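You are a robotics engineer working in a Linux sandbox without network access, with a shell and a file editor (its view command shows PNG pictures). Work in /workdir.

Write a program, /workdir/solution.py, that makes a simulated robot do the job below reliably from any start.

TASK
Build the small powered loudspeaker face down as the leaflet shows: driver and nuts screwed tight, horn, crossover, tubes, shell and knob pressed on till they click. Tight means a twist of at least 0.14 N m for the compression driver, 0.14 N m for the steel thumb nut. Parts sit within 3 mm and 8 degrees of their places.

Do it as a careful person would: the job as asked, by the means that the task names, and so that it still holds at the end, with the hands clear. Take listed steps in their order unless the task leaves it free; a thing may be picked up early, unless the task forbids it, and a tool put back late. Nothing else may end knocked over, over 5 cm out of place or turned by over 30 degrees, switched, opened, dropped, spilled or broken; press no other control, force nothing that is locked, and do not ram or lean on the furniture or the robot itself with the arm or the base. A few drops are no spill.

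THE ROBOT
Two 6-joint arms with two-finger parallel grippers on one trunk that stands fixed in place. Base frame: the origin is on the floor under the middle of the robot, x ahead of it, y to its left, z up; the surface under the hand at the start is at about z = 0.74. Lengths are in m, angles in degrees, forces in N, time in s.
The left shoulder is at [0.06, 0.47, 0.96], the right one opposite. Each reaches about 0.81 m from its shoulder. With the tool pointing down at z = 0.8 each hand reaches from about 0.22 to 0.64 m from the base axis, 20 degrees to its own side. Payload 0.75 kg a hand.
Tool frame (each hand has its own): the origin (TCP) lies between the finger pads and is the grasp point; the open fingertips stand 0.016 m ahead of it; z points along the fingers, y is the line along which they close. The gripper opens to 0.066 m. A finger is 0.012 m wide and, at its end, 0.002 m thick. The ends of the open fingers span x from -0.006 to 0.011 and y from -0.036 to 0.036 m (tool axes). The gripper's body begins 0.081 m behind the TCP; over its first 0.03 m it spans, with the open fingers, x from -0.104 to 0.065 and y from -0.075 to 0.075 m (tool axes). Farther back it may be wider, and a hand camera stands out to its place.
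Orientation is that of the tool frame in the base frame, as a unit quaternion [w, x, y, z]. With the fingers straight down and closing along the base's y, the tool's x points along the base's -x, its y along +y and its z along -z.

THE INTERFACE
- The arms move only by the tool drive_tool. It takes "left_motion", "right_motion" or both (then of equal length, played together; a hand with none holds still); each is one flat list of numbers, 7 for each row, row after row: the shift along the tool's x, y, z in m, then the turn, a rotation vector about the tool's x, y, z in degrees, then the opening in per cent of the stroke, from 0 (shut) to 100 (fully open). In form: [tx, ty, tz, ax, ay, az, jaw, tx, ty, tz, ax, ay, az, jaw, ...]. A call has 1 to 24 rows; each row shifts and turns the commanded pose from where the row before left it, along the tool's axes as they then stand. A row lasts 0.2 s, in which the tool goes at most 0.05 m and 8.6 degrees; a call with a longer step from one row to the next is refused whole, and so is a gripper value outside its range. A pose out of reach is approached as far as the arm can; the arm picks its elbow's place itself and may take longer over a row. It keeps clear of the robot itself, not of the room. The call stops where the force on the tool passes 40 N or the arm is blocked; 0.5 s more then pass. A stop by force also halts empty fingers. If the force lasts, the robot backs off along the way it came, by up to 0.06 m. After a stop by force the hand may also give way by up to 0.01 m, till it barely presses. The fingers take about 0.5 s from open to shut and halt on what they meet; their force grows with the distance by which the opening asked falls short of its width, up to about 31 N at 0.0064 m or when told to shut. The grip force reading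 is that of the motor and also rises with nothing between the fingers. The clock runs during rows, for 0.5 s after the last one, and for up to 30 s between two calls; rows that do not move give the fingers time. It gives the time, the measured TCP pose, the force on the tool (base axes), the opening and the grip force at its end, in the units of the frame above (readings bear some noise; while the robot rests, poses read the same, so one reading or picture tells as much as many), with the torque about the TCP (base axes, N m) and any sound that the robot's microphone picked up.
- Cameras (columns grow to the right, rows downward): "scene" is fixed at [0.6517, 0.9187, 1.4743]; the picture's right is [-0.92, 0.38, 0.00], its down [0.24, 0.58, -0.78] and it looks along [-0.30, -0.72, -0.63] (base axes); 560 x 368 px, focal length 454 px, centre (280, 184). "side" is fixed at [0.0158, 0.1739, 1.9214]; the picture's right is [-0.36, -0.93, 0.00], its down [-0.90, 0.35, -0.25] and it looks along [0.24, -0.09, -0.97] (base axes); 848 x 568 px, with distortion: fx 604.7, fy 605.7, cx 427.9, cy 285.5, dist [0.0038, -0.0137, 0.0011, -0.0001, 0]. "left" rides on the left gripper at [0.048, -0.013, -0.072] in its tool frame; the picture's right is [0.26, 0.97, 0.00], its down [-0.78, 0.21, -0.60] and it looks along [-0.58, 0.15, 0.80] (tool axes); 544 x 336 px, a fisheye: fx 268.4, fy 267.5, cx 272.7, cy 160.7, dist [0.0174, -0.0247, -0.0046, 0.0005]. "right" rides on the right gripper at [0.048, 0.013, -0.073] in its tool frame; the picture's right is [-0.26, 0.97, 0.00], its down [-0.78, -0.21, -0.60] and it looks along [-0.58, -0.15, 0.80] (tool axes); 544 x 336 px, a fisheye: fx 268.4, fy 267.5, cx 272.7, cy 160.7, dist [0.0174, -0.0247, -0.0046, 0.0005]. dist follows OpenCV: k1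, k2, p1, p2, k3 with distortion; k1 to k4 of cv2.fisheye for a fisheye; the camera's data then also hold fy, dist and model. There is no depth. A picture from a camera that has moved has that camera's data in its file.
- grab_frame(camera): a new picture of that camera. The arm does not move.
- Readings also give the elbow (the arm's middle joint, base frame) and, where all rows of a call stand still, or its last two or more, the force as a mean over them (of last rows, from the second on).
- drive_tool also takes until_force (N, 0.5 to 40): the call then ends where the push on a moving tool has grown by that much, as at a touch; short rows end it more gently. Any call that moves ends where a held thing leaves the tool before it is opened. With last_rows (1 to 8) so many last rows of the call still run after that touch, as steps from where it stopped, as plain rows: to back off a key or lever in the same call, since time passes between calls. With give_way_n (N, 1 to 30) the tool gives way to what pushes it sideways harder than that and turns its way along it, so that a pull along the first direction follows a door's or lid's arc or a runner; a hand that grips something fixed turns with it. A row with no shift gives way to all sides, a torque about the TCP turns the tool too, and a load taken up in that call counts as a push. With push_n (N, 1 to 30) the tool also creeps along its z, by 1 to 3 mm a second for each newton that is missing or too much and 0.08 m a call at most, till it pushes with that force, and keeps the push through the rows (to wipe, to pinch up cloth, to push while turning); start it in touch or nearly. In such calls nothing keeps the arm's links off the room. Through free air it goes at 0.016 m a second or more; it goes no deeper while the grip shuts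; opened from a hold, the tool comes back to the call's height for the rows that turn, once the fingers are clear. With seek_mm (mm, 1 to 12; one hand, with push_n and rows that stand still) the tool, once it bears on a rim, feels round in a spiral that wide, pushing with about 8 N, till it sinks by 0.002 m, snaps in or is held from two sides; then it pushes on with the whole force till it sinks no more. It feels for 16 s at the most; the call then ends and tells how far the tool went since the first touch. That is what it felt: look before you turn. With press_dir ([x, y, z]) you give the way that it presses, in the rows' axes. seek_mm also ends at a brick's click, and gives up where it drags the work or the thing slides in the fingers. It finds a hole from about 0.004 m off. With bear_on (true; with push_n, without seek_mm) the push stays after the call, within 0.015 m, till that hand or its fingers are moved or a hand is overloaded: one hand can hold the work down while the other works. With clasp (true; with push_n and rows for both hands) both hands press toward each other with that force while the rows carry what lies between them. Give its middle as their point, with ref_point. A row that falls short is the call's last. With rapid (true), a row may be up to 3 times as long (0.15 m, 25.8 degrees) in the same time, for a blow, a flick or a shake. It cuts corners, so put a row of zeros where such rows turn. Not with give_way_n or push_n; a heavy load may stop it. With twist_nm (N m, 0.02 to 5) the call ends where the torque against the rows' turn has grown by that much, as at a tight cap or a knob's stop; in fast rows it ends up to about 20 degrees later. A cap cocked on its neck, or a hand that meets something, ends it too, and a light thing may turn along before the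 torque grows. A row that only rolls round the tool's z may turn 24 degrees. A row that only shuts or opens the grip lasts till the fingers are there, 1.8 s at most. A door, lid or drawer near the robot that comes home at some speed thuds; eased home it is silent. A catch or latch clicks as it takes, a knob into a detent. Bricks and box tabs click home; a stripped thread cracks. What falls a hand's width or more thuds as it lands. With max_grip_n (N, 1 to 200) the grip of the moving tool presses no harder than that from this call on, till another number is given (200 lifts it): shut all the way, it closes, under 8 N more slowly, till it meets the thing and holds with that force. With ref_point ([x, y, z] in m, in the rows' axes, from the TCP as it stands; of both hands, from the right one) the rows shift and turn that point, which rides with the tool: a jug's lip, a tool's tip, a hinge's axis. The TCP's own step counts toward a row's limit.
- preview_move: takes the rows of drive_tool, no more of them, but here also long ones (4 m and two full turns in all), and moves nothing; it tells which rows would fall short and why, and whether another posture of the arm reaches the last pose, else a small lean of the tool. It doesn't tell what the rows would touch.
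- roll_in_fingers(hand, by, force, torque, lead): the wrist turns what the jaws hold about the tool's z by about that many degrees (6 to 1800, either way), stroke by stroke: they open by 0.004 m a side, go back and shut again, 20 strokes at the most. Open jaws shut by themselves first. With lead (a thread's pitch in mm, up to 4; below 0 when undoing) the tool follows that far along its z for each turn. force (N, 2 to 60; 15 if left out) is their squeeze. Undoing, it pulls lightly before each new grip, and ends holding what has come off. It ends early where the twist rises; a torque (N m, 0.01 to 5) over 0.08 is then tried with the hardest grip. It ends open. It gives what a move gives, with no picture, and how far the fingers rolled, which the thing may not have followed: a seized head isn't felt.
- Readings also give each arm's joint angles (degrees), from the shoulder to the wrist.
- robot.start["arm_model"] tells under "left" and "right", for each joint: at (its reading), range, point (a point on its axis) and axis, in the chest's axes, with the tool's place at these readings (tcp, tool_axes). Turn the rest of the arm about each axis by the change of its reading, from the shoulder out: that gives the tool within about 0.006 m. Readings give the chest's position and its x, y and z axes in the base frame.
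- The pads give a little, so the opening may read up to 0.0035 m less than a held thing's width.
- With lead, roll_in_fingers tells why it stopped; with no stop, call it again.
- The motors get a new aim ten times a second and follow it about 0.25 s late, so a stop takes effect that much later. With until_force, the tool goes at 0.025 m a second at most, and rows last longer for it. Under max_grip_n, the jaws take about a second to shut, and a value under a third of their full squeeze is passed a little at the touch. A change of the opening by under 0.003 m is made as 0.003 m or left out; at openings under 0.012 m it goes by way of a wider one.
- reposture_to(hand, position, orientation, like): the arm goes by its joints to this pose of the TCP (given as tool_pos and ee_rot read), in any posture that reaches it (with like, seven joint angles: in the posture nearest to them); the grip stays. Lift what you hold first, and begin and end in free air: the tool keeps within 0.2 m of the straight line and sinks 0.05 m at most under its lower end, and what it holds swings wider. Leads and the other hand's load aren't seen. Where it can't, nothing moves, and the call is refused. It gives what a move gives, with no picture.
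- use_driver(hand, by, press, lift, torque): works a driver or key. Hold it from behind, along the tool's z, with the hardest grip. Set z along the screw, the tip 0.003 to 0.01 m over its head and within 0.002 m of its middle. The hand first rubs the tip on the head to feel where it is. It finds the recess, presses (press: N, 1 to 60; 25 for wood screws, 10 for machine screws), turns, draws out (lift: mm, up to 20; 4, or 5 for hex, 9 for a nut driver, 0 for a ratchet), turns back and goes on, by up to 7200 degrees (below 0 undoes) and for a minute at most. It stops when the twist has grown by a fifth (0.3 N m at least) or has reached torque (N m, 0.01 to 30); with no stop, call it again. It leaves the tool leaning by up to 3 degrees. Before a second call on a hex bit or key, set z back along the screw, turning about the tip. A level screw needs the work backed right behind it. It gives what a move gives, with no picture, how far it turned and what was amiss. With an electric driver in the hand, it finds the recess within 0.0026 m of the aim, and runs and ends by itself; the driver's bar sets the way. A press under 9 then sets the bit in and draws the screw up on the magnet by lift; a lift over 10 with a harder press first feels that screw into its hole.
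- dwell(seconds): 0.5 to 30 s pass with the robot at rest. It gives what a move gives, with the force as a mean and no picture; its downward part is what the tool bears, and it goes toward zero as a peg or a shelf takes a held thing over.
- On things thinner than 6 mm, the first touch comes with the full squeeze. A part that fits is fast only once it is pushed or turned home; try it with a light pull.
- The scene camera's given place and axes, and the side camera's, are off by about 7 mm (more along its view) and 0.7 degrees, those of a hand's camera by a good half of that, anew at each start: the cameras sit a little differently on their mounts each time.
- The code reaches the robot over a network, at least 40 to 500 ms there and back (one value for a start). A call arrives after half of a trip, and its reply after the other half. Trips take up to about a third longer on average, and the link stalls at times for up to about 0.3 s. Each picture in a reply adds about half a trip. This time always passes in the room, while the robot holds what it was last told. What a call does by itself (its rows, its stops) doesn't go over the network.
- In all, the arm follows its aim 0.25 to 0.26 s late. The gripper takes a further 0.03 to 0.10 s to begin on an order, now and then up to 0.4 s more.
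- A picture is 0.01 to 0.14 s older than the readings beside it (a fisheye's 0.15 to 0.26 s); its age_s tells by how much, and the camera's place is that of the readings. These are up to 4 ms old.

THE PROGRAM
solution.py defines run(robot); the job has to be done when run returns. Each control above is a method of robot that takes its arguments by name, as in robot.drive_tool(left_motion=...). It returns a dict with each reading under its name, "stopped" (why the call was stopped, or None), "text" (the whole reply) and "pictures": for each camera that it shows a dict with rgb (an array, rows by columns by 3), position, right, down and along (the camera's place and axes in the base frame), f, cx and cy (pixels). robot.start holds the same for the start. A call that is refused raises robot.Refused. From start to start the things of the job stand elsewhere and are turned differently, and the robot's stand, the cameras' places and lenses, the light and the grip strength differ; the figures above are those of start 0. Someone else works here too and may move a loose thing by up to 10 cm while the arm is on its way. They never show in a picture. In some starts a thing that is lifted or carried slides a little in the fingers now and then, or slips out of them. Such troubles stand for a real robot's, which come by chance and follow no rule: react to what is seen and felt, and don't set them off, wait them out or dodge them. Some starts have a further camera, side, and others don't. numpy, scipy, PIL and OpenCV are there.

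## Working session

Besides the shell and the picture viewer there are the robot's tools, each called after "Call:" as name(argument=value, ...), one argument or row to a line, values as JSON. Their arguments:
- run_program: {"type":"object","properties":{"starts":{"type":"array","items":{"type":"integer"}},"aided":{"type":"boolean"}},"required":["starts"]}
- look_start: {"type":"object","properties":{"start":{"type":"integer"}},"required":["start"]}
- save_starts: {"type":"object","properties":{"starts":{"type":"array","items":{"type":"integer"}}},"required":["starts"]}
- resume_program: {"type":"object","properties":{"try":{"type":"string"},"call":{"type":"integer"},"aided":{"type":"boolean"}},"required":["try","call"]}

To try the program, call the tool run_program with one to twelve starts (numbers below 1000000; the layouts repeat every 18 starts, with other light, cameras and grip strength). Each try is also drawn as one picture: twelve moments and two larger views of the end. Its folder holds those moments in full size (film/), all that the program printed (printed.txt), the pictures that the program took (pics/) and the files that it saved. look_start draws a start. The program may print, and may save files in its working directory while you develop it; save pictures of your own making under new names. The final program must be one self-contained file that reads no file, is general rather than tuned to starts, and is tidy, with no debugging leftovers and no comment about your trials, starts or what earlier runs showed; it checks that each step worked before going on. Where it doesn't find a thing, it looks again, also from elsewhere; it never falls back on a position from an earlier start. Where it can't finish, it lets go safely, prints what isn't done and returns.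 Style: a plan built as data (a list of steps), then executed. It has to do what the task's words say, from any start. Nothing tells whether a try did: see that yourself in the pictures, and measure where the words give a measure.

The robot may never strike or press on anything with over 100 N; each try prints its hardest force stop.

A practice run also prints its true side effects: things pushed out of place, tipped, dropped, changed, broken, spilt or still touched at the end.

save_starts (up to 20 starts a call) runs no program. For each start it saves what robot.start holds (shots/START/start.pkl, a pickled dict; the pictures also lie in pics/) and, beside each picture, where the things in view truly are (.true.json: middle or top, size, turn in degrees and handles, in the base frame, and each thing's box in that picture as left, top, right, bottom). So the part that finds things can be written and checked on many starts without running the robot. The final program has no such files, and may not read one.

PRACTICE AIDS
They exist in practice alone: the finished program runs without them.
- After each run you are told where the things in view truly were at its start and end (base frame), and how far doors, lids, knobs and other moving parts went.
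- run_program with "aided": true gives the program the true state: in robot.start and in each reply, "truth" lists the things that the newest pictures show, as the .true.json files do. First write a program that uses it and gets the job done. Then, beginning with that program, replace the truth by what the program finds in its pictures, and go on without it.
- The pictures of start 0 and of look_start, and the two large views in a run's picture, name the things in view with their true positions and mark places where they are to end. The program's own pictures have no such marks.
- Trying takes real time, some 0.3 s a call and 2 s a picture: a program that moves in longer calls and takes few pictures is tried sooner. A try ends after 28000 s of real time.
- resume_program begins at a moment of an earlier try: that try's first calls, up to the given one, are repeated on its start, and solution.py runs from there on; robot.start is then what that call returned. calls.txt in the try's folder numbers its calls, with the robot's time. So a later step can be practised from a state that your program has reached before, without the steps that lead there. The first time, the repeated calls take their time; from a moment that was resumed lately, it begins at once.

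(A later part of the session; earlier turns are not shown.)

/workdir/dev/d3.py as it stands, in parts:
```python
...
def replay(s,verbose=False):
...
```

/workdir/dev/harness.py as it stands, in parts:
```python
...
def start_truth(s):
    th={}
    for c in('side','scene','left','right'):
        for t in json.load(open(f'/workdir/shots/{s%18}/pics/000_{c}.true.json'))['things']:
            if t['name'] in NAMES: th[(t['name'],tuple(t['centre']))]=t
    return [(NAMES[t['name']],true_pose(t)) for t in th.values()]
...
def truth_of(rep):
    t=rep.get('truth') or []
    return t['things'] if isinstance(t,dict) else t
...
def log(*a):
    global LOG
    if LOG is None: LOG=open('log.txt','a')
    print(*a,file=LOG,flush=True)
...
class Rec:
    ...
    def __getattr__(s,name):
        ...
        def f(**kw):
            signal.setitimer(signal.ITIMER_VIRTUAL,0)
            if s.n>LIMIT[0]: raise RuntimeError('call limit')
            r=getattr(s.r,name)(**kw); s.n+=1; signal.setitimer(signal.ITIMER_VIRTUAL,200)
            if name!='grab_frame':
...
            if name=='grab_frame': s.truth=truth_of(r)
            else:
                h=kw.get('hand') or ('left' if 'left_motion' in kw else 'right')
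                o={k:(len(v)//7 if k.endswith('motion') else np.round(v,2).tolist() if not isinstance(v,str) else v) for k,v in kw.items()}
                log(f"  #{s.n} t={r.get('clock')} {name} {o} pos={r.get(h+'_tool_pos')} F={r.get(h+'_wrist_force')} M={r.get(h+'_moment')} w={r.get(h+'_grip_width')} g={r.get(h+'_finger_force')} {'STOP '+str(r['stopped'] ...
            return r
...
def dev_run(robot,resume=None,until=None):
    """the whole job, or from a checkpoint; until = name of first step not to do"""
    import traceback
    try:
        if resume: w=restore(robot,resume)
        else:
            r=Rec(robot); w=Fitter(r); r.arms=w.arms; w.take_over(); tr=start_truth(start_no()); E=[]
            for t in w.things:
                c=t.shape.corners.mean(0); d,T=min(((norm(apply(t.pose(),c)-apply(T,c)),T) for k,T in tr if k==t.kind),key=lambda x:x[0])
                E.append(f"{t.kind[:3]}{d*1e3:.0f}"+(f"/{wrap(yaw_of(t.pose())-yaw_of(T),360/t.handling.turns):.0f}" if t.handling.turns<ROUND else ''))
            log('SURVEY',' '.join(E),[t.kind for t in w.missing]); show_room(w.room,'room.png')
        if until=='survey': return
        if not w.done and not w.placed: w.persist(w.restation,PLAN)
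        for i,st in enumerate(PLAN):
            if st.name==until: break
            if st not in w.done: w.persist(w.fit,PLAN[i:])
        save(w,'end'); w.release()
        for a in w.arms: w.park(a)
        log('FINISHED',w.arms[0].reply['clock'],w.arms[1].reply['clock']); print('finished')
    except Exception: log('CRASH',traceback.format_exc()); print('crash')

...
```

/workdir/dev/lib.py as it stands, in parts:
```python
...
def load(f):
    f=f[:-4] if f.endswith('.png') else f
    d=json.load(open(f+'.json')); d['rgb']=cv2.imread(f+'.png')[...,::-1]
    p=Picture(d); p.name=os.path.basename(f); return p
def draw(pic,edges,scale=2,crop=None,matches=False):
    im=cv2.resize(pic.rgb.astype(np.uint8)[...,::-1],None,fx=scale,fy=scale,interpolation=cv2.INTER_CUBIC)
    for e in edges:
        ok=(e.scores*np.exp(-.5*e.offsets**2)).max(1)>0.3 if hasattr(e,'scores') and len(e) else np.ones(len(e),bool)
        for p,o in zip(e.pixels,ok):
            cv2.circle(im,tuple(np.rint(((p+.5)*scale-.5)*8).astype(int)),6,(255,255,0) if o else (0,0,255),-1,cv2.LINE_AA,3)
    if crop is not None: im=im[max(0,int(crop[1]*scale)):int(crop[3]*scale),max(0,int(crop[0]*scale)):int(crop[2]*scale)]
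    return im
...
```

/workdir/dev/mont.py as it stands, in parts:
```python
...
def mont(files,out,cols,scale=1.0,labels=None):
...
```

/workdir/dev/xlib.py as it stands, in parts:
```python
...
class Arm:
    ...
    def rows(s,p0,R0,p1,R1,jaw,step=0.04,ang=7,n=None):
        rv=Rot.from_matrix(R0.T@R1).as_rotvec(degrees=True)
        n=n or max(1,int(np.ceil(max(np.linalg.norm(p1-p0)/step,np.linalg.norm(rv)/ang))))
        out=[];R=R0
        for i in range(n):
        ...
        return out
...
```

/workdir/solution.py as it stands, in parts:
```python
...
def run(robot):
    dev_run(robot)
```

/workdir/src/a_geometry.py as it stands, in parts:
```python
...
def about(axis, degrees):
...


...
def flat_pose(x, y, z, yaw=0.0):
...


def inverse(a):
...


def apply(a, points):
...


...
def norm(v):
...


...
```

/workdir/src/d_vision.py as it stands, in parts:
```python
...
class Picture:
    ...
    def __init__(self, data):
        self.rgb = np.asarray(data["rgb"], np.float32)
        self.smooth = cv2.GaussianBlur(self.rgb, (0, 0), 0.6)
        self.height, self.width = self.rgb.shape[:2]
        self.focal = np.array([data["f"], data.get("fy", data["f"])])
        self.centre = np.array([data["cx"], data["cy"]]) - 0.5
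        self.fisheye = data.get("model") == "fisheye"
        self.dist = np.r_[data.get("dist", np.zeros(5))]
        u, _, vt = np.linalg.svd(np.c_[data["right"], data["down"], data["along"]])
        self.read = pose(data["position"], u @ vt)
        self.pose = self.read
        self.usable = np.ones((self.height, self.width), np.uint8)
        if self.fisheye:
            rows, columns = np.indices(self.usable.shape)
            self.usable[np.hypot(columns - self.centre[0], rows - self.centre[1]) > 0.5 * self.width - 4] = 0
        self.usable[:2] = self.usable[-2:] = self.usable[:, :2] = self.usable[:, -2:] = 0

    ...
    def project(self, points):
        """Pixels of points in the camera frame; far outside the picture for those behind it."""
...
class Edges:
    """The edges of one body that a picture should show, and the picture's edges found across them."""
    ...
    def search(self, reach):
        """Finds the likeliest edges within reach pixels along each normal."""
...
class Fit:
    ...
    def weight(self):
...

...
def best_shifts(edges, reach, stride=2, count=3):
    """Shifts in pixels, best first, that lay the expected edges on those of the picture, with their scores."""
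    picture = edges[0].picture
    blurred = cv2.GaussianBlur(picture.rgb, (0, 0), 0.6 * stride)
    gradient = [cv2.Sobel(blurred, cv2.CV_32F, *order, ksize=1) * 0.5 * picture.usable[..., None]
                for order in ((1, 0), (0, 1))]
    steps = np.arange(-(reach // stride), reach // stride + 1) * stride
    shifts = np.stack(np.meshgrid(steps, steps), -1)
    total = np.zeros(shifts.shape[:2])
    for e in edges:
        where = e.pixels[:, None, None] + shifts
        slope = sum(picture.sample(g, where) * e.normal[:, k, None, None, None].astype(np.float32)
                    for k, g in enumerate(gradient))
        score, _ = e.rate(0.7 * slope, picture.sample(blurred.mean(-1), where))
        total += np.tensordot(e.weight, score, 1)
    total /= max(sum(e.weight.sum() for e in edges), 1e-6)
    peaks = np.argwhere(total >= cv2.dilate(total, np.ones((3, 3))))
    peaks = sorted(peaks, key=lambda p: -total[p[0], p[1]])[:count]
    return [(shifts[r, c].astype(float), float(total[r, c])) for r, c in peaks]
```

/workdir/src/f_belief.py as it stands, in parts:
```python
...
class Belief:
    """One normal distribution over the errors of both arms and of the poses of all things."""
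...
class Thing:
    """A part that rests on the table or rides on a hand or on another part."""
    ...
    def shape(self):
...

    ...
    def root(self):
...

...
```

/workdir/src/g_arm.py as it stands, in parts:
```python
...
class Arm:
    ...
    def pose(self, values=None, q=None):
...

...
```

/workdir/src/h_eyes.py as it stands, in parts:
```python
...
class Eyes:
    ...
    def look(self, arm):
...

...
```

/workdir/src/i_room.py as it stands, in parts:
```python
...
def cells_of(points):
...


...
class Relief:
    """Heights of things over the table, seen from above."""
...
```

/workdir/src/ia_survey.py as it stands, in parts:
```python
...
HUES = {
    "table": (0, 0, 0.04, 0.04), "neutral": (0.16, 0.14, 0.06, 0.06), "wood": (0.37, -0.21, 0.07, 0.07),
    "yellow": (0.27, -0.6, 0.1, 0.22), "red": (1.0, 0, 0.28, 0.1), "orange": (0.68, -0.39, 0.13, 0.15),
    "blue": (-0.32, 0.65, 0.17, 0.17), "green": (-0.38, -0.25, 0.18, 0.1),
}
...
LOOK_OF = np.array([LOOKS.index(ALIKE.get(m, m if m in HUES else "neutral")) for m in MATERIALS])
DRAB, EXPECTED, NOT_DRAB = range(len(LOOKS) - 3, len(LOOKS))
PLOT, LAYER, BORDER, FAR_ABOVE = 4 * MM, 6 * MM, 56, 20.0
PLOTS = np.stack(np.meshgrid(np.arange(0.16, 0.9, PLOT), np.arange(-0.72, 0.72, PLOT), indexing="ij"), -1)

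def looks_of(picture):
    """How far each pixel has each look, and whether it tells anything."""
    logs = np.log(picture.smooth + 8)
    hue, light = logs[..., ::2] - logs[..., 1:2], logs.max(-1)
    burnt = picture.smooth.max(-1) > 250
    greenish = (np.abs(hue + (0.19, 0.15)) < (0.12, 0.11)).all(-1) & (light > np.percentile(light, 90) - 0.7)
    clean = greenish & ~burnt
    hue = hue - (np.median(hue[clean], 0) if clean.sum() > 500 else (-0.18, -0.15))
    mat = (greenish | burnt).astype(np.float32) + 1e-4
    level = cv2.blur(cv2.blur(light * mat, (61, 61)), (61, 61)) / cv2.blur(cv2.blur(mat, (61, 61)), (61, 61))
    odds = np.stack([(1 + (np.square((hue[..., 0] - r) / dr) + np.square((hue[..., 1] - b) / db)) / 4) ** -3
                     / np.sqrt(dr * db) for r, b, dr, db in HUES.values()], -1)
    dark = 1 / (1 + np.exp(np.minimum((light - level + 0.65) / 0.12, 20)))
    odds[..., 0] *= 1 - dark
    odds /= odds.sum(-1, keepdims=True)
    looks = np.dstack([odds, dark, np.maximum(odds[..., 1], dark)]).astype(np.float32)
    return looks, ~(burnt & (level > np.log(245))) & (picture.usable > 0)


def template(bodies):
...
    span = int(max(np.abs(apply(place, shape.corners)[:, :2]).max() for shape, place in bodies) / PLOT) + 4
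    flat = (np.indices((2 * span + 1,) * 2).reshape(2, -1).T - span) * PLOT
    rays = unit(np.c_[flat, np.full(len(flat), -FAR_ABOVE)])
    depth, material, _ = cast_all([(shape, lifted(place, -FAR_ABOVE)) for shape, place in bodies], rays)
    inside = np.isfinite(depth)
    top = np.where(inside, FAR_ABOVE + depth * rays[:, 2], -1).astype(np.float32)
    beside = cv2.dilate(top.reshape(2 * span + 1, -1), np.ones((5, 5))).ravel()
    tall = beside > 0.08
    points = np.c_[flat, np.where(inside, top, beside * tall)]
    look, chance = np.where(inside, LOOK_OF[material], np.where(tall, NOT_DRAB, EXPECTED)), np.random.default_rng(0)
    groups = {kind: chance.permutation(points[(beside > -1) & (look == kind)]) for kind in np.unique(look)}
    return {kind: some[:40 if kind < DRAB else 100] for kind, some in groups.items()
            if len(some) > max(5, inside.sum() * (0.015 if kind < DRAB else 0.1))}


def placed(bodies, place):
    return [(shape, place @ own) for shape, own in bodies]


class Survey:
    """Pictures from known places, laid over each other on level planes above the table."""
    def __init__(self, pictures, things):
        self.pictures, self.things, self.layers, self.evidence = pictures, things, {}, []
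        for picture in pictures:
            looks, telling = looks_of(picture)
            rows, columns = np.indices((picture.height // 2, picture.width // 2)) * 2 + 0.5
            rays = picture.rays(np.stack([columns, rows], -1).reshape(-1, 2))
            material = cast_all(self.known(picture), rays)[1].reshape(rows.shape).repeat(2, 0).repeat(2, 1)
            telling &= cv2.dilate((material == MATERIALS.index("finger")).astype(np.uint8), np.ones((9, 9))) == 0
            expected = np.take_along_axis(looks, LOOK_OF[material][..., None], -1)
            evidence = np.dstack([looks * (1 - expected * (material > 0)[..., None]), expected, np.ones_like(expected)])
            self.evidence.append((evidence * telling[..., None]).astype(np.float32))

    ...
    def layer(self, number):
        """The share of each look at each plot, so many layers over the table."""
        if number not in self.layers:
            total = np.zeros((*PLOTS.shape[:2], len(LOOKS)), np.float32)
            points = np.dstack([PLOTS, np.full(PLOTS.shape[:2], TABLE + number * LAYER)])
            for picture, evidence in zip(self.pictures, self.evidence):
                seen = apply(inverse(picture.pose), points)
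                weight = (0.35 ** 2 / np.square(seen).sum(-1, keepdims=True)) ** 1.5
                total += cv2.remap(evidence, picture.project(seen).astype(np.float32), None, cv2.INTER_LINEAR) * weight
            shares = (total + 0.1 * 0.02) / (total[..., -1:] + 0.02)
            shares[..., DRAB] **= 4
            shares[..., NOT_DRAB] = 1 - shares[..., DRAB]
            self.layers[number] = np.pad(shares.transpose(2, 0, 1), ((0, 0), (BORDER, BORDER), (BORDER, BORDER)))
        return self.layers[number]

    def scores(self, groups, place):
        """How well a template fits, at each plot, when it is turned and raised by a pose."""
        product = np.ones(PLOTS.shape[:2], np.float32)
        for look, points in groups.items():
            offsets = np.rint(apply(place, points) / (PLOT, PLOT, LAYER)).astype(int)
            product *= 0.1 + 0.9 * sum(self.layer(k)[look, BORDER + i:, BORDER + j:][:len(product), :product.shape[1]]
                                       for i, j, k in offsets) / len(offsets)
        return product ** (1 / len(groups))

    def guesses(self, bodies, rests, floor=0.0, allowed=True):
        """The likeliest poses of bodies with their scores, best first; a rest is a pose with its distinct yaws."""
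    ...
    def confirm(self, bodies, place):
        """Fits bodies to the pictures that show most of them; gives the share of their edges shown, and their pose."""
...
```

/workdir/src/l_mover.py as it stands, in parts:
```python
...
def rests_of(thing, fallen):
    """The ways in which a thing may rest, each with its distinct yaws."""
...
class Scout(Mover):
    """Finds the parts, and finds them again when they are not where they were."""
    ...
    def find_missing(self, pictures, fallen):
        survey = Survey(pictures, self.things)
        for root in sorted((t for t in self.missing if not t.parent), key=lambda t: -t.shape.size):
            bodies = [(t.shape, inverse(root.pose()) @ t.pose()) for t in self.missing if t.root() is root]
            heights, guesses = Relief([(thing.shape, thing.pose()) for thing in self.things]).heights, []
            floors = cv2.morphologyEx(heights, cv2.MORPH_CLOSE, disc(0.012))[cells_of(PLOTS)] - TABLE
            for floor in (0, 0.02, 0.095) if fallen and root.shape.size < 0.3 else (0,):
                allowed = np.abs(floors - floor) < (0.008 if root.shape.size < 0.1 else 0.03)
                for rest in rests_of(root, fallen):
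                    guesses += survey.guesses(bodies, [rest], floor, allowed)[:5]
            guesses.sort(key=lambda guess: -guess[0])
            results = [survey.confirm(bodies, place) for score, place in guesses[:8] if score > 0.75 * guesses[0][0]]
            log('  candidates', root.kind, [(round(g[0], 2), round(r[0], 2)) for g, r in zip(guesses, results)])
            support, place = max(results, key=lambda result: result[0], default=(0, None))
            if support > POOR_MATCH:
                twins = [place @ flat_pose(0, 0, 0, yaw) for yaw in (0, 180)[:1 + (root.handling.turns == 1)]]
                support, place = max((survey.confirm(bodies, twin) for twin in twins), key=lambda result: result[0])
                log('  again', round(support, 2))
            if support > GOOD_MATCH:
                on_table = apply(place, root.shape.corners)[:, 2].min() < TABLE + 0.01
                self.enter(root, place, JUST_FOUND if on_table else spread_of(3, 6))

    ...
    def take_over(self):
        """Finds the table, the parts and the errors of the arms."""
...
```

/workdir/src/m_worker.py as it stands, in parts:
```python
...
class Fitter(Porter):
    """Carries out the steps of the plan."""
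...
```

View /workdir/view/a.png

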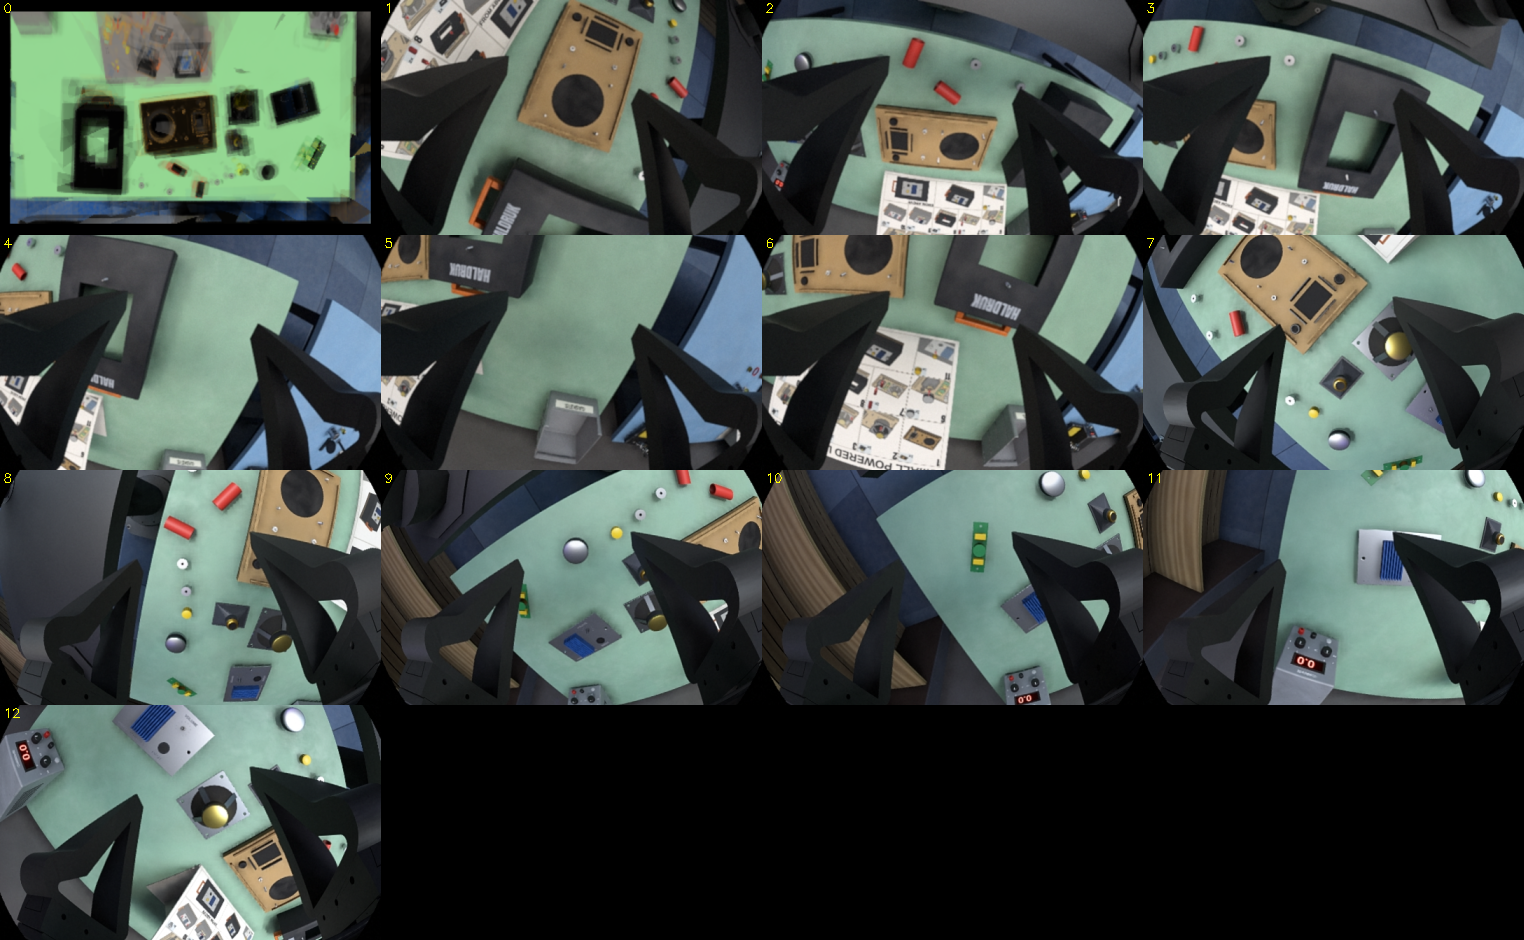

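```bash
cd /workdir/dev; python3 - <<'E'
p='/workdir/src/ia_survey.py'; s=open(p).read()
old=s[s.index("    groups = {kind: chance"):s.index("def placed")]
new='''    sector, groups = np.arctan2(flat[:, 1], flat[:, 0] + 1e-6) // (np.pi / 2 + 1e-6) * (look == EXPECTED), []
    for kind, part in sorted(set(zip(look[beside > -1], sector[beside > -1]))):
        some = chance.permutation(points[(beside > -1) & (look == kind) & (sector == part)])
        if kind == EXPECTED:
            groups.append((kind, some[:20], 0.5 * (not tall.any())))
        elif len(some) > max(5, 0.015 * inside.sum()):
            groups.append((kind, some[:40 if kind < DRAB else 100], 1.0))
    return groups


'''
s=s.replace(old,new)
s=s.replace('''    """For each look, some points on the top of bodies, or round them: on the ground, or by their top if they are tall."""''',
'''    """Groups of points on the top of bodies and round them, each with its look and its weight."""''')
s=s.replace("for look, points in groups.items():","for look, points, weight in groups:")
s=s.replace("""            product *= 0.1 + 0.9 * sum(self.layer(k)[look, BORDER + i:, BORDER + j:][:len(product), :product.shape[1]]
                                       for i, j, k in offsets) / len(offsets)
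        return product ** (1 / len(groups))""","""            share = sum(self.layer(k)[look, BORDER + i:, BORDER + j:][:len(product), :product.shape[1]]
                        for i, j, k in offsets) / len(offsets)
            product *= (0.1 + 0.9 * share) ** weight
        return product ** (1 / sum(group[2] for group in groups))""")
# half resolution
old=s[s.index("def looks_of"):s.index("def template")]
new='''def looks_of(picture):
    """How far each square of four pixels has each look, and whether it tells anything."""
    rgb, usable = (cv2.resize(image, None, fx=0.5, fy=0.5, interpolation=cv2.INTER_AREA)
                   for image in (picture.smooth, picture.usable))
    logs = np.log(rgb + 8)
    hue, light, burnt = logs[..., ::2] - logs[..., 1:2], logs.max(-1), rgb.max(-1) > 250
    greenish = (np.abs(hue + (0.19, 0.15)) < (0.12, 0.11)).all(-1) & (light > np.percentile(light, 90) - 0.7)
    clean = greenish & ~burnt
    hue = hue - (np.median(hue[clean], 0) if clean.sum() > 120 else (-0.18, -0.15))
    mat = (greenish | burnt).astype(np.float32) + 1e-4
    level = cv2.blur(cv2.blur(light * mat, (31, 31)), (31, 31)) / cv2.blur(cv2.blur(mat, (31, 31)), (31, 31))
    odds = np.stack([(1 + (np.square((hue[..., 0] - r) / dr) + np.square((hue[..., 1] - b) / db)) / 4) ** -3
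                     / np.sqrt(dr * db) for r, b, dr, db in HUES.values()], -1)
    dark = 1 / (1 + np.exp(np.minimum((light - level + 0.65) / 0.12, 20)))
    odds[..., 0] *= 1 - dark
    odds /= odds.sum(-1, keepdims=True)
    looks = np.dstack([odds, dark, np.maximum(odds[..., 1], dark)]).astype(np.float32)
    return looks, ~(burnt & (level > np.log(245))) & (usable > 0)


'''
s=s.replace(old,new)
s=s.replace("rows, columns = np.indices((picture.height // 2, picture.width // 2)) * 2 + 0.5","rows, columns = np.indices(telling.shape) * 2 + 0.5")
s=s.replace(".reshape(rows.shape).repeat(2, 0).repeat(2, 1)",".reshape(rows.shape)").replace("np.ones((9, 9))) == 0","np.ones((5, 5))) == 0")
s=s.replace("""                total += cv2.remap(evidence, picture.project(seen).astype(np.float32), None, cv2.INTER_LINEAR) * weight
""","""                total += cv2.remap(evidence, picture.project(seen).astype(np.float32) / 2 - 0.25, None, 1) * weight
""").replace("None, 1) * weight","None, cv2.INTER_LINEAR) * weight")
open(p,'w').write(s)
p='/workdir/src/d_vision.py'; s=open(p).read()
s=s.replace("""        self.rgb = np.asarray(data["rgb"], np.float32)
        self.smooth = cv2.GaussianBlur(self.rgb, (0, 0), 0.6)""","""        self.rgb = np.asarray(data["rgb"], np.uint8)
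        self.smooth = cv2.GaussianBlur(self.rgb.astype(np.float32), (0, 0), 0.6)""")
s=s.replace("blurred = cv2.GaussianBlur(picture.rgb, (0, 0), 0.6 * stride)","blurred = cv2.GaussianBlur(picture.rgb.astype(np.float32), (0, 0), 0.6 * stride)")
open(p,'w').write(s)
p='/workdir/dev/harness.py'; s=open(p).read()
s=s.replace("r=Rec(robot); w=Fitter(r); r.arms=w.arms; w.take_over()","pickle.dump(dict(robot.start),open('start.pkl','wb')); r=Rec(robot); w=Fitter(r); r.arms=w.arms; w.take_over()")
s=s.replace("            if name!='grab_frame':\n","            if name=='grab_frame':\n                with open('calls.pkl','ab') as fh: pickle.dump((s.n,name,kw,{'pictures':r['pictures'],'truth':truth_of(r)}),fh)\n            else:\n",1)
open(p,'w').write(s)
E
sed -n '/^class Rec/,/^def fmt/p' harness.py | head -14; ls ../runs/019_start21/pics | head -12; python3 -c "
import pickle;d=pickle.load(open('/workdir/runs/019_start21/fit/0003.pkl','rb')) if 0 else None"; ls ../runs/019_start21/fit | head -8
```

```text
class Rec:
    def __init__(s,robot,n=0):
        s.r=robot; s.log=[]; s.start=robot.start; s.Refused=robot.Refused; s.n=n; s.truth=truth_of(robot.start)
    def __getattr__(s,name):
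        if name.startswith('__'): raise AttributeError(name)
        def f(**kw):
            signal.setitimer(signal.ITIMER_VIRTUAL,0)
            if s.n>LIMIT[0]: raise RuntimeError('call limit')
            r=getattr(s.r,name)(**kw); s.n+=1; signal.setitimer(signal.ITIMER_VIRTUAL,200)
            if name=='grab_frame':
                with open('calls.pkl','ab') as fh: pickle.dump((s.n,name,kw,{'pictures':r['pictures'],'truth':truth_of(r)}),fh)
            else:
                with open('calls.pkl','ab') as fh: pickle.dump((s.n,name,kw,{k:v for k,v in r.items() if k not in('pictures','truth')},[(a.load,a.pushing) for a in getattr(s,'arms',[])]),fh)
            if name=='grab_frame': s.truth=truth_of(r)
000_left.json
000_left.png
000_right.json
000_right.png
000_scene.json
000_scene.png
000_side.json
000_side.png
005_left.json
005_left.png
009_left.json
009_left.png
0000.pkl
0000_left.jpg
0000_right.jpg
0004.pkl
0004_left.jpg
0007.pkl
0007_left.jpg
0009.pkl
```

Call:
save_starts(
  starts=[18,19,20,21],
)

```text
shots/18: start.pkl, pics/000_scene.true.json, pics/000_right.true.json, pics/000_left.true.json, pics/000_side.true.json
shots/19: start.pkl, pics/000_scene.true.json, pics/000_right.true.json, pics/000_left.true.json, pics/000_side.true.json
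shots/20: start.pkl, pics/000_scene.true.json, pics/000_right.true.json, pics/000_left.true.json, pics/000_side.true.json
shots/21: start.pkl, pics/000_scene.true.json, pics/000_right.true.json, pics/000_left.true.json, pics/000_side.true.json
```

```bash
cd /workdir/dev; ls ../runs/019_start21/pics/*.png | sed -n 5,12p | xargs -n1 basename | tr '\n' ' '; ls ../runs/019_start21/fit/*.pkl | sed -n 1,9p | xargs -n1 basename | tr '\n' ' '; python3 - <<'E'
p='/workdir/dev/d3.py'; s=open(p).read()
old=s[s.index("    for f in sorted(glob.glob(d+'/pics"):s.index("    return start,rec\ndef replay")]
new='''    fs=sorted((f for f in glob.glob(d+'/pics/*.png') if '/000_' not in f),key=lambda f:int(os.path.basename(f).split('_')[0]))
    for f,n in zip(fs,[n for n in range(1,140) if n not in R]):
        h=os.path.basename(f)[:-4].split('_')[1]; j=json.load(open(f[:-4]+'.json')); j['rgb']=cv2.imread(f)[...,::-1]; rec.append((h,R[n-1],j))
'''
open(p,'w').write(s.replace(old,new))
E
time V=1 OMP_NUM_THREADS=1 python3 d3.py 019_start21 | cut -c1-600
```

```text
005_left.png 009_left.png 011_left.png 014_left.png 016_left.png 019_left.png 024_right.png 026_right.png 0000.pkl 0004.pkl 0007.pkl 0009.pkl 0011.pkl 0013.pkl 0015.pkl 0019.pkl 0021.pkl SCAN {}
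found baffle (520.0,52.0,740.0) yaw -90.0 tilt 0.0
  candidate shell 0.72 0.8 (408.6,358.5,740.0) yaw -1.9 tilt 0.0
found shell (408.6,358.5,740.0) yaw -1.9 tilt 0.0
  candidate amplifier 0.83 0.83 (579.5,-420.6,740.0) yaw 105.0 tilt 0.0
found amplifier (579.5,-420.6,740.0) yaw 105.0 tilt 0.0
  candidate woofer 0.83 0.84 (573.3,-214.9,740.0) yaw 5.0 tilt 0.0
found woofer (573.3,-214.9,740.0) yaw 5.0 tilt 0.0
  candidate crossover 0.73 0.82 (401.7,-507.0,740.0) yaw 59.5 tilt 0.0
  candidate crossover 0.61 0.41 (352.3,-480.0,740.0) yaw 61.2 tilt 0.0
  candidate crossover 0.59 0.07 (384.0,-468.0,740.0) yaw 165.0 tilt 0.0
  candidate crossover 0.55 0.07 (428.0,-496.0,740.0) yaw 165.0 tilt 0.0
found crossover (401.7,-507.0,740.0) yaw 59.5 tilt 0.0
  candidate horn 0.71 0.78 (444.5,-205.9,740.0) yaw 100.1 tilt 0.0
found horn (444.5,-205.9,740.0) yaw 100.1 tilt 0.0
  candidate driver 0.8 0.23 (830.5,624.2,740.0) yaw 0.0 tilt 0.0
  candidate driver 0.8 0.2 (829.5,603.3,740.0) yaw 0.0 tilt 0.0
  candidate driver 0.79 0.2 (829.9,584.1,740.0) yaw 0.0 tilt 0.0
  candidate driver 0.76 0.33 (814.6,-513.7,740.0) yaw 0.0 tilt 0.0
  candidate driver 0.76 0.31 (811.2,-532.5,740.0) yaw 0.0 tilt 0.0
  candidate driver 0.79 0.14 (824.2,603.4,740.0) yaw 0.0 tilt 0.0
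  candidate driver 0.79 0.24 (830.4,619.7,740.0) yaw 0.0 tilt 0.0
  candidate driver 0.79 0.22 (830.4,639.9,740.0) yaw 0.0 tilt 0.0
  candidate driver 0.79 0.24 (831.4,578.9,740.0) yaw 0.0 tilt 0.0
  candidate driver 0.76 0.32 (819.1,-511.8,740.0) yaw 0.0 tilt 0.0
  candidate tube 0.68 0.15 (353.6,11.2,753.3) yaw 132.3 tilt 90.0
  candidate tube 0.66 0.17 (298.2,-64.5,753.3) yaw 96.4 tilt 90.0
  candidate tube 0.66 0.35 (257.4,-80.1,753.3) yaw 82.6 tilt 90.0
  candidate tube 0.66 0.01 (352.0,-656.0,740.0) yaw 0.0 tilt 0.0
  candidate tube 0.64 0.19 (372.4,39.0,753.3) yaw 132.8 tilt 90.0
  candidate tube 0.63 0.05 (830.9,-589.7,753.3) yaw 168.0 tilt 90.0
  candidate nut 0.9 0.26 (836.3,563.3,740.0) yaw -0.0 tilt 0.0
  candidate nut 0.89 0.23 (836.1,619.4,740.0) yaw -0.0 tilt 0.0
  candidate nut 0.89 0.22 (836.2,595.8,740.0) yaw -0.0 tilt 0.0
  candidate nut 0.89 0.23 (835.9,639.9,740.0) yaw -0.0 tilt 0.0
  candidate nut 0.89 0.42 (831.0,-498.4,740.0) yaw -0.0 tilt 0.0
  candidate nut 0.88 0.34 (826.6,-536.5,740.0) yaw -0.0 tilt 0.0
  candidate nut 0.87 0.4 (823.0,-564.6,740.0) yaw -0.0 tilt 0.0
  candidate nut 0.84 0.27 (651.9,151.1,740.0) yaw -0.0 tilt 0.0
found nut (831.0,-498.4,740.0) yaw -0.0 tilt 0.0
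found nut (823.0,-564.6,740.0) yaw -0.0 tilt 0.0
found nut (826.6,-536.5,740.0) yaw -0.0 tilt 0.0
  candidate knob 0.71 0.83 (343.1,-224.6,740.0) yaw -0.0 tilt 0.0
  candidate knob 0.54 0.18 (416.3,-524.9,740.0) yaw 0.0 tilt 0.0
found knob (343.1,-224.6,740.0) yaw -0.0 tilt 0.0
SCAN {'crossover4': [np.float64(0.85), np.float64(0.85)], 'horn5': [np.float64(0.78), np.float64(0.86), np.float64(0.82), np.float64(0.56)], 'nut6': [np.float64(0.31)], 'nut7': [np.float64(0.29)], 'nut8': [np.float64(0.25)], 'knob9': [np.float64(0.84)]}
struck off nut [np.float64(0.3149205176824554)]
struck off nut [np.float64(0.291673956391979)]
struck off nut [np.float64(0.24861690011650625)]
  candidate driver 0.83 0.14 (825.3,631.9,740.0) yaw 0.0 tilt 0.0
  candidate driver 0.83 0.2 (825.7,597.1,740.0) yaw 0.0 tilt 0.0
  candidate driver 0.81 0.21 (817.8,-516.7,740.0) yaw 0.0 tilt 0.0
  candidate driver 0.77 0.8 (338.7,-315.1,740.0) yaw 0.0 tilt 0.0
  candidate driver 0.75 0.09 (636.1,175.7,740.0) yaw -0.0 tilt 0.0
found driver (338.7,-315.1,740.0) yaw 0.0 tilt 0.0
  candidate tube 0.69 0.13 (329.6,26.5,753.3) yaw -0.6 tilt 90.0
  candidate tube 0.67 0.32 (256.7,-80.5,753.3) yaw 81.8 tilt 90.0
  candidate tube 0.67 0.35 (295.6,-62.9,753.3) yaw 84.0 tilt 90.0
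  candidate tube 0.65 0.14 (369.7,50.4,753.3) yaw 156.3 tilt 90.0
  candidate tube 0.64 0.07 (833.1,-591.2,753.3) yaw 156.0 tilt 90.0
  candidate tube 0.58 0.11 (348.1,-652.3,740.0) yaw 0.0 tilt 0.0
  candidate nut 0.92 0.25 (835.9,615.5,740.0) yaw -0.0 tilt 0.0
  candidate nut 0.92 0.34 (831.2,-495.4,740.0) yaw -0.0 tilt 0.0
  candidate nut 0.92 0.28 (836.2,562.8,740.0) yaw 0.0 tilt 0.0
  candidate nut 0.92 0.28 (827.3,-526.5,740.0) yaw -0.0 tilt 0.0
  candidate nut 0.91 0.4 (823.3,-563.2,740.0) yaw -0.0 tilt 0.0
  candidate nut 0.89 0.2 (651.5,111.2,740.0) yaw 0.0 tilt 0.0
  candidate nut 0.89 0.18 (647.8,155.9,740.0) yaw -0.0 tilt 0.0
  candidate nut 0.87 0.21 (648.0,211.9,740.0) yaw -0.0 tilt 0.0
found nut (823.3,-563.2,740.0) yaw -0.0 tilt 0.0
found nut (831.2,-495.4,740.0) yaw -0.0 tilt 0.0
SCAN {'crossover4': [np.float64(0.86), np.float64(0.91)], 'horn5': [np.float64(0.82), np.float64(0.75), np.float64(0.67)], 'knob6': [], 'driver7': [np.float64(0.68), np.float64(0.72)], 'nut8': [], 'nut9': []}
  candidate tube 0.69 0.18 (352.4,12.0,753.3) yaw 134.4 tilt 90.0
  candidate tube 0.67 0.32 (256.8,-81.0,753.3) yaw 81.9 tilt 90.0
  candidate tube 0.67 0.24 (259.5,-52.3,753.3) yaw 73.8 tilt 90.0
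  candidate tube 0.66 0.28 (296.4,-64.1,753.3) yaw 84.2 tilt 90.0
  candidate tube 0.65 0.09 (332.8,59.8,753.3) yaw -0.1 tilt 90.0
  candidate tube 0.59 0.07 (834.9,-593.7,753.3) yaw 168.0 tilt 90.0
  candidate nut 0.92 0.2 (835.9,616.0,740.0) yaw -0.0 tilt 0.0
  candidate nut 0.92 0.22 (836.6,595.5,740.0) yaw -0.0 tilt 0.0
  candidate nut 0.92 0.21 (836.2,567.7,740.0) yaw 0.0 tilt 0.0
  candidate nut 0.92 0.19 (828.1,-532.1,740.0) yaw -0.0 tilt 0.0
  candidate nut 0.88 0.19 (651.9,103.7,740.0) yaw -0.0 tilt 0.0
  candidate nut 0.87 0.31 (841.7,573.8,750.5) yaw -95.7 tilt 90.0
SCAN {'crossover4': [np.float64(0.89), np.float64(0.91), np.float64(0.85)], 'horn5': [np.float64(0.85), np.float64(0.8), np.float64(0.72), np.float64(0.8), np.float64(0.88), np.float64(0.75), np.float64(0.74)], 'knob6': [], 'driver7': [np.float64(0.67)], 'nut8': [], 'nut9': []}
  candidate tube 0.69 0.11 (351.6,8.4,753.3) yaw 120.7 tilt 90.0
  candidate tube 0.69 0.21 (259.0,-55.4,753.3) yaw 72.6 tilt 90.0
  candidate tube 0.65 0.32 (298.0,-64.0,753.3) yaw 96.4 tilt 90.0
  candidate tube 0.65 0.09 (332.8,59.8,753.3) yaw -0.1 tilt 90.0
  candidate tube 0.59 0.06 (834.9,-593.7,753.3) yaw 168.0 tilt 90.0
  candidate tube 0.57 0.12 (812.3,-630.0,753.3) yaw 71.3 tilt 90.0
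  candidate nut 0.93 0.19 (835.8,616.0,740.0) yaw -0.0 tilt 0.0
  candidate nut 0.93 0.16 (836.0,647.9,740.0) yaw 0.0 tilt 0.0
  candidate nut 0.92 0.21 (836.4,567.1,740.0) yaw 0.0 tilt 0.0
  candidate nut 0.92 0.2 (828.1,-531.7,740.0) yaw -0.0 tilt 0.0
  candidate nut 0.89 0.18 (652.2,103.6,740.0) yaw -0.0 tilt 0.0
  candidate nut 0.88 0.3 (841.5,574.0,750.5) yaw -95.8 tilt 90.0
019_start21 4 73s 488MB baf5/-0 she3/-0 amp7/0 woo6/-0 cro7/-1 hor6/-0 kno6 dri7 nut635 nut600 MISSING ['nut', 'tube', 'tube', 'nut']
real	1m13.893s
user	1m12.046s
sys	0m0.686s
```

```bash
cd /workdir/dev; python3 - <<'E'
p='/workdir/src/ia_survey.py'; s=open(p).read()
old=s[s.index("    tall = beside > 0.08"):s.index("def placed")]
new='''    chance, groups, ring = np.random.default_rng(0), [], ~inside & (beside > -1)

    def add(look, chosen, heights, count, weight):
        groups.append((look, chance.permutation(np.c_[flat, heights][chosen])[:count], weight))

    for look in np.unique(LOOK_OF[material[inside]]):
        chosen = inside & (LOOK_OF[material] == look)
        if chosen.sum() > max(5, 0.015 * inside.sum()):
            add(look, chosen, top, 100 if look == DRAB else 40, 1.0)
    if top.max() > 0.08:
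        add(NOT_DRAB, ring, beside, 100, 1.0)
        return groups
    for quarter in range(4):
        chosen = ring & (flat @ about("z", 90 * quarter)[:2, :2] >= 0).all(1)
        add(EXPECTED, chosen, 0 * beside, 15, RING)
        add(EXPECTED, chosen, beside, 15, RING)
    return groups


'''
s=s.replace(old,new).replace("PLOT, LAYER, BORDER","RING=0.125\nPLOT, LAYER, BORDER",1)
open(p,'w').write(s)
E
cat > d8.py <<'E'
"""cache state at first find_missing"""
from d3 import *
def one(run):
    def fm(self,pictures,*a,**k):
        for a in self.arms: a.robot=None; a.picture=None
        for p in pictures: p.seen={}; p.reading=None; p.arm=None; p.data=None; p.smooth=p.smooth.astype(np.float16)
        pickle.dump((pictures,self.things),open(f'/tmp/sv{run.split("start")[1]}.pkl','wb')); raise Enough
    Scout.find_missing=fm; replay(run)
from multiprocessing import Pool
Pool(2).map(one,sys.argv[1:],1)
E
OMP_NUM_THREADS=1 python3 d8.py 019_start18 019_start19 019_start20 019_start21
cat > d9.py <<'E'
from harness import *
import lib
def one(s):
    P,things=pickle.load(open(f'/tmp/sv{s}.pkl','rb'))
    for p in P: p.smooth=p.smooth.astype(np.float32); p.rgb=p.rgb.astype(np.uint8)
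    S=Survey(P,things); out=[]; heights=Relief([(t.shape,t.pose()) for t in things]).heights; allowed=heights[cells_of(PLOTS)]<TABLE+.008
    for ring in eval(sys.argv[1]):
      lib.RING=ring; line=f'{s} {ring} '
      for k in ('horn','driver','tube','nut','knob'):
        c=SHAPES[k].corners.mean(0); T=[apply(T,c) for kk,T in start_truth(s) if kk==k]; B=[(SHAPES[k],np.eye(4))]
        t=Thing(Belief(),k,HANDLING[k]); g=sorted(sum((S.guesses(B,r,0,allowed) for r in rests_of(t,False)),[]),key=lambda g:-g[0])
        line+=f' {k}:'+','.join(f"{a*100:.0f}"+('*' if min(norm(apply(G,c)-u) for u in T)<.013 else '') for a,G in g[:len(T)+3])
      out.append(line)
    return '\n'.join(out)
from multiprocessing import Pool
print('\n'.join(Pool(2).map(one,list(map(int,sys.argv[2:])),1)))
E
time OMP_NUM_THREADS=1 python3 d9.py "(.125,.2)" 18 19 20 21 9 11 6 10
```

```text
18 0.125  horn:67*,51,51,45 driver:80*,65,64,61 tube:72*,70*,47,42,41 nut:85*,82*,81*,79*,71,69,67 knob:73*,43,43,37
18 0.2  horn:70*,48,46,46 driver:79*,64,63,62 tube:69*,67*,51,46,45 nut:84*,82*,80*,80*,68,67,67 knob:71*,45,45,45
19 0.125  horn:69*,52,48,46 driver:78*,67,65,62 tube:74*,72*,49,45,43 nut:87*,86*,85*,83*,73,72,68 knob:64*,45,43,37
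19 0.2  horn:72*,48,45,45 driver:77*,65,64,63 tube:70*,69*,52,47,46 nut:86*,85*,85*,83*,70,69,65 knob:58*,45,45,45
20 0.125  horn:69*,52,46,46 driver:80*,67,67,62 tube:75*,56*,49,47,42 nut:83*,83*,83*,81*,71,71,65 knob:71*,46,46,37
20 0.2  horn:72*,48,47,45 driver:79*,65,65,61 tube:71*,57,50,50,44 nut:83*,83*,83*,81*,70,68,62 knob:67*,45,45,45
21 0.125  horn:62*,51,47,42 driver:75*,67,64,64 tube:71*,70*,49,49,42 nut:80*,80*,78*,77*,71,70,69 knob:71*,44,44,38
21 0.2  horn:64*,46,44,43 driver:75*,65,63,62 tube:68*,67*,53,49,44 nut:80*,79*,79*,77*,70,67,66 knob:69*,45,45,44
9 0.125  horn:62*,49,46,44 driver:82*,61,60,60 tube:61*,61,59,52,50 nut:81*,78*,76*,69*,66,64,63 knob:71*,40,37,37
9 0.2  horn:63*,48,45,45 driver:80*,62,61,59 tube:62,61,59,57,55 nut:80*,78*,78*,66*,65,65,63 knob:69*,45,45,45
11 0.125  horn:63*,52,44,43 driver:76*,65,58,57 tube:67*,67*,51,50,48 nut:81*,79*,79*,78*,68,63,60 knob:70*,54,49,37
11 0.2  horn:65*,48,46,46 driver:74*,65,62,60 tube:64*,63,52,51,50 nut:81*,79*,78*,77*,65,61,60 knob:67*,53,46,45
6 0.125  horn:66*,52,51,50 driver:78*,62,61,61 tube:72*,71*,46,43,41 nut:84*,83*,82*,80*,73,65,64 knob:72*,51,51,37
6 0.2  horn:68*,48,47,47 driver:77*,66,62,61 tube:69*,68*,62,48,44 nut:82*,81*,81*,77*,72,63,63 knob:71*,47,47,46
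10 0.125  horn:64*,50,44,44 driver:79*,62,62,58 tube:70*,68*,47,46,45 nut:82*,82*,80*,77*,66,63,61 knob:73*,51,49,37
10 0.2  horn:66*,46,45,44 driver:77*,67,62,62 tube:68*,65,49,46,46 nut:81*,81*,78*,76*,65,63,61 knob:70*,48,46,45
real	0m11.176s
user	0m19.752s
sys	0m0.584s
```

```bash
cd /workdir/dev; python3 - <<'E'
p='/workdir/src/ia_survey.py'; s=open(p).read()
s=s.replace("RING=0.125\n","").replace("15, RING)","15, 0.11)")
open(p,'w').write(s)
p='/workdir/src/l_mover.py'; s=open(p).read()
s=s.replace("CONVINCING = 0.75","CONVINCING, FURTHEST = 1.1, 0.78").replace("support + score / 2","support + score")
s=s.replace("if support > POOR_MATCH and root.handling.turns < ROUND:","if support > 0.25:")
s=s.replace("allowed = np.abs(floors - floor) < (0.008 if root.shape.size < 0.1 else 0.03)","allowed = (np.abs(floors - floor) < (0.008 if root.shape.size < 0.1 else 0.03)) & (PLOTS[..., 0] < FURTHEST)")
s=s.replace("guesses[:count + 4]","guesses[:count + 3]")
open(p,'w').write(s)
E
sed -i 's/round(p.shows(t),2)/round(float(p.shows(t)),2)/' d3.py
time V=1 OMP_NUM_THREADS=1 python3 d3.py 019_start{18,19,20,21} | grep -E "SCAN|019_|struck|candidate nut"| cut -c1-500 | awk '/candidate/{printf "%s/%s ",$3,$4;next}{print}'
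```

```text
SCAN {}
0.87/0.81 0.84/0.77 0.83/0.71 0.83/0.8 0.67/0.2 SCAN {'crossover4': [0.77, 0.73], 'horn5': [0.76, 0.75, 0.77, 0.74], 'driver6': [0.68], 'tube7': [0.92, 0.25], 'tube8': [0.65, 0.92], 'nut9': [0.7], 'nut10': [0.67, 0.81], 'nut11': [0.73, 0.85, 0.71], 'nut12': [0.74], 'knob13': [0.73]}
019_start18 2 27s 296MB baf3/0 she6/-0 amp3/-0 woo3/-0 cro2/-0 hor2/-0 dri2 tub2 tub2 nut2 nut2 nut3 nut4 kno3  
SCAN {}
0.87/0.82 0.87/0.83 0.86/0.79 0.84/0.82 SCAN {'crossover4': [0.86, 0.76], 'horn5': [0.68, 0.91, 0.79, 0.87, 0.81], 'driver6': [0.82, 0.65], 'tube7': [0.66, 0.94], 'tube8': [0.45, 0.61], 'nut9': [0.77, 0.83], 'nut10': [0.83, 0.77, 0.85], 'nut11': [0.77, 0.75], 'nut12': [0.87, 0.76], 'knob13': [0.5]}
019_start19 2 28s 291MB baf3/0 she3/0 amp2/0 woo6/0 cro4/1 hor4/0 dri3 tub4 tub3 nut4 nut4 nut4 nut3 kno4  
SCAN {}
0.85/0.84 0.85/0.8 0.84/0.86 0.83/0.81 0.64/0.24 0.64/0.52 0.64/0.22 SCAN {'crossover4': [0.76, 0.82, 0.61], 'horn5': [0.73, 0.81, 0.75], 'driver6': [0.78, 0.68], 'tube7': [0.78, 0.77, 0.62], 'tube8': [0.76, 0.37], 'nut9': [], 'nut10': [0.89, 0.82], 'nut11': [0.76, 0.67], 'nut12': [0.77], 'knob13': [0.79]}
019_start20 2 29s 297MB baf7/1 she61/-179 amp10/1 woo8/1 cro8/1 hor6/1 dri6 tub4 tub5 nut8 nut4 nut8 nut7 kno5  
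SCAN {}
0.86/0.8 0.84/0.78 0.84/0.82 0.84/0.8 SCAN {'crossover4': [0.85, 0.85], 'horn5': [0.78, 0.86, 0.81, 0.55], 'driver6': [0.84, 0.68], 'tube7': [0.87, 0.81, 0.84], 'tube8': [0.95, 0.93], 'nut9': [0.79, 0.79], 'nut10': [0.83, 0.83], 'nut11': [0.85, 0.83], 'nut12': [0.89, 0.75, 0.83], 'knob13': [0.84]}
019_start21 2 29s 311MB baf5/-0 she4/-0 amp7/0 woo6/-0 cro7/-1 hor6/-0 dri6 tub6 tub5 nut4 nut6 nut6 nut5 kno6  
real	0m58.579s
user	1m44.830s
sys	0m0.995s
```

```bash
cd /workdir/dev; V=1 OMP_NUM_THREADS=1 python3 d3.py 019_start20 | grep -E "shell" | cut -c1-200; cat > d12.py <<'E'
from d3 import *
s=int(sys.argv[1]); P,things=pickle.load(open(f'/tmp/sv{s}.pkl','rb'))
for p in P: p.smooth=p.smooth.astype(np.float32); p.rgb=p.rgb.astype(np.uint8)
S=Survey(P,things); T=[T for k,T in start_truth(s) if k=='shell'][0]; B=[(SHAPES['shell'],np.eye(4))]
for y in(0,180): print(y,S.confirm(B,T@flat_pose(0,0,0,y))[0])
ims=[]
for p in P:
    e=Edges(p,SHAPES['shell'],inverse(p.pose)@T,p.fingers)
    if e.weight.sum()>100 and len(ims)<12: ims.append(draw(p,[e.search(3)],1))
mont(ims,'/workdir/view/a.png',3,.8)
E
python3 d12.py 20
```

```text
  candidate shell 0.79 0.81 (525.5,458.9,740.0) yaw 1.2 tilt 0.0
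found shell (525.5,458.9,740.0) yaw 1.2 tilt 0.0
0 0.8353090483855765
180 0.8128567990235647
```

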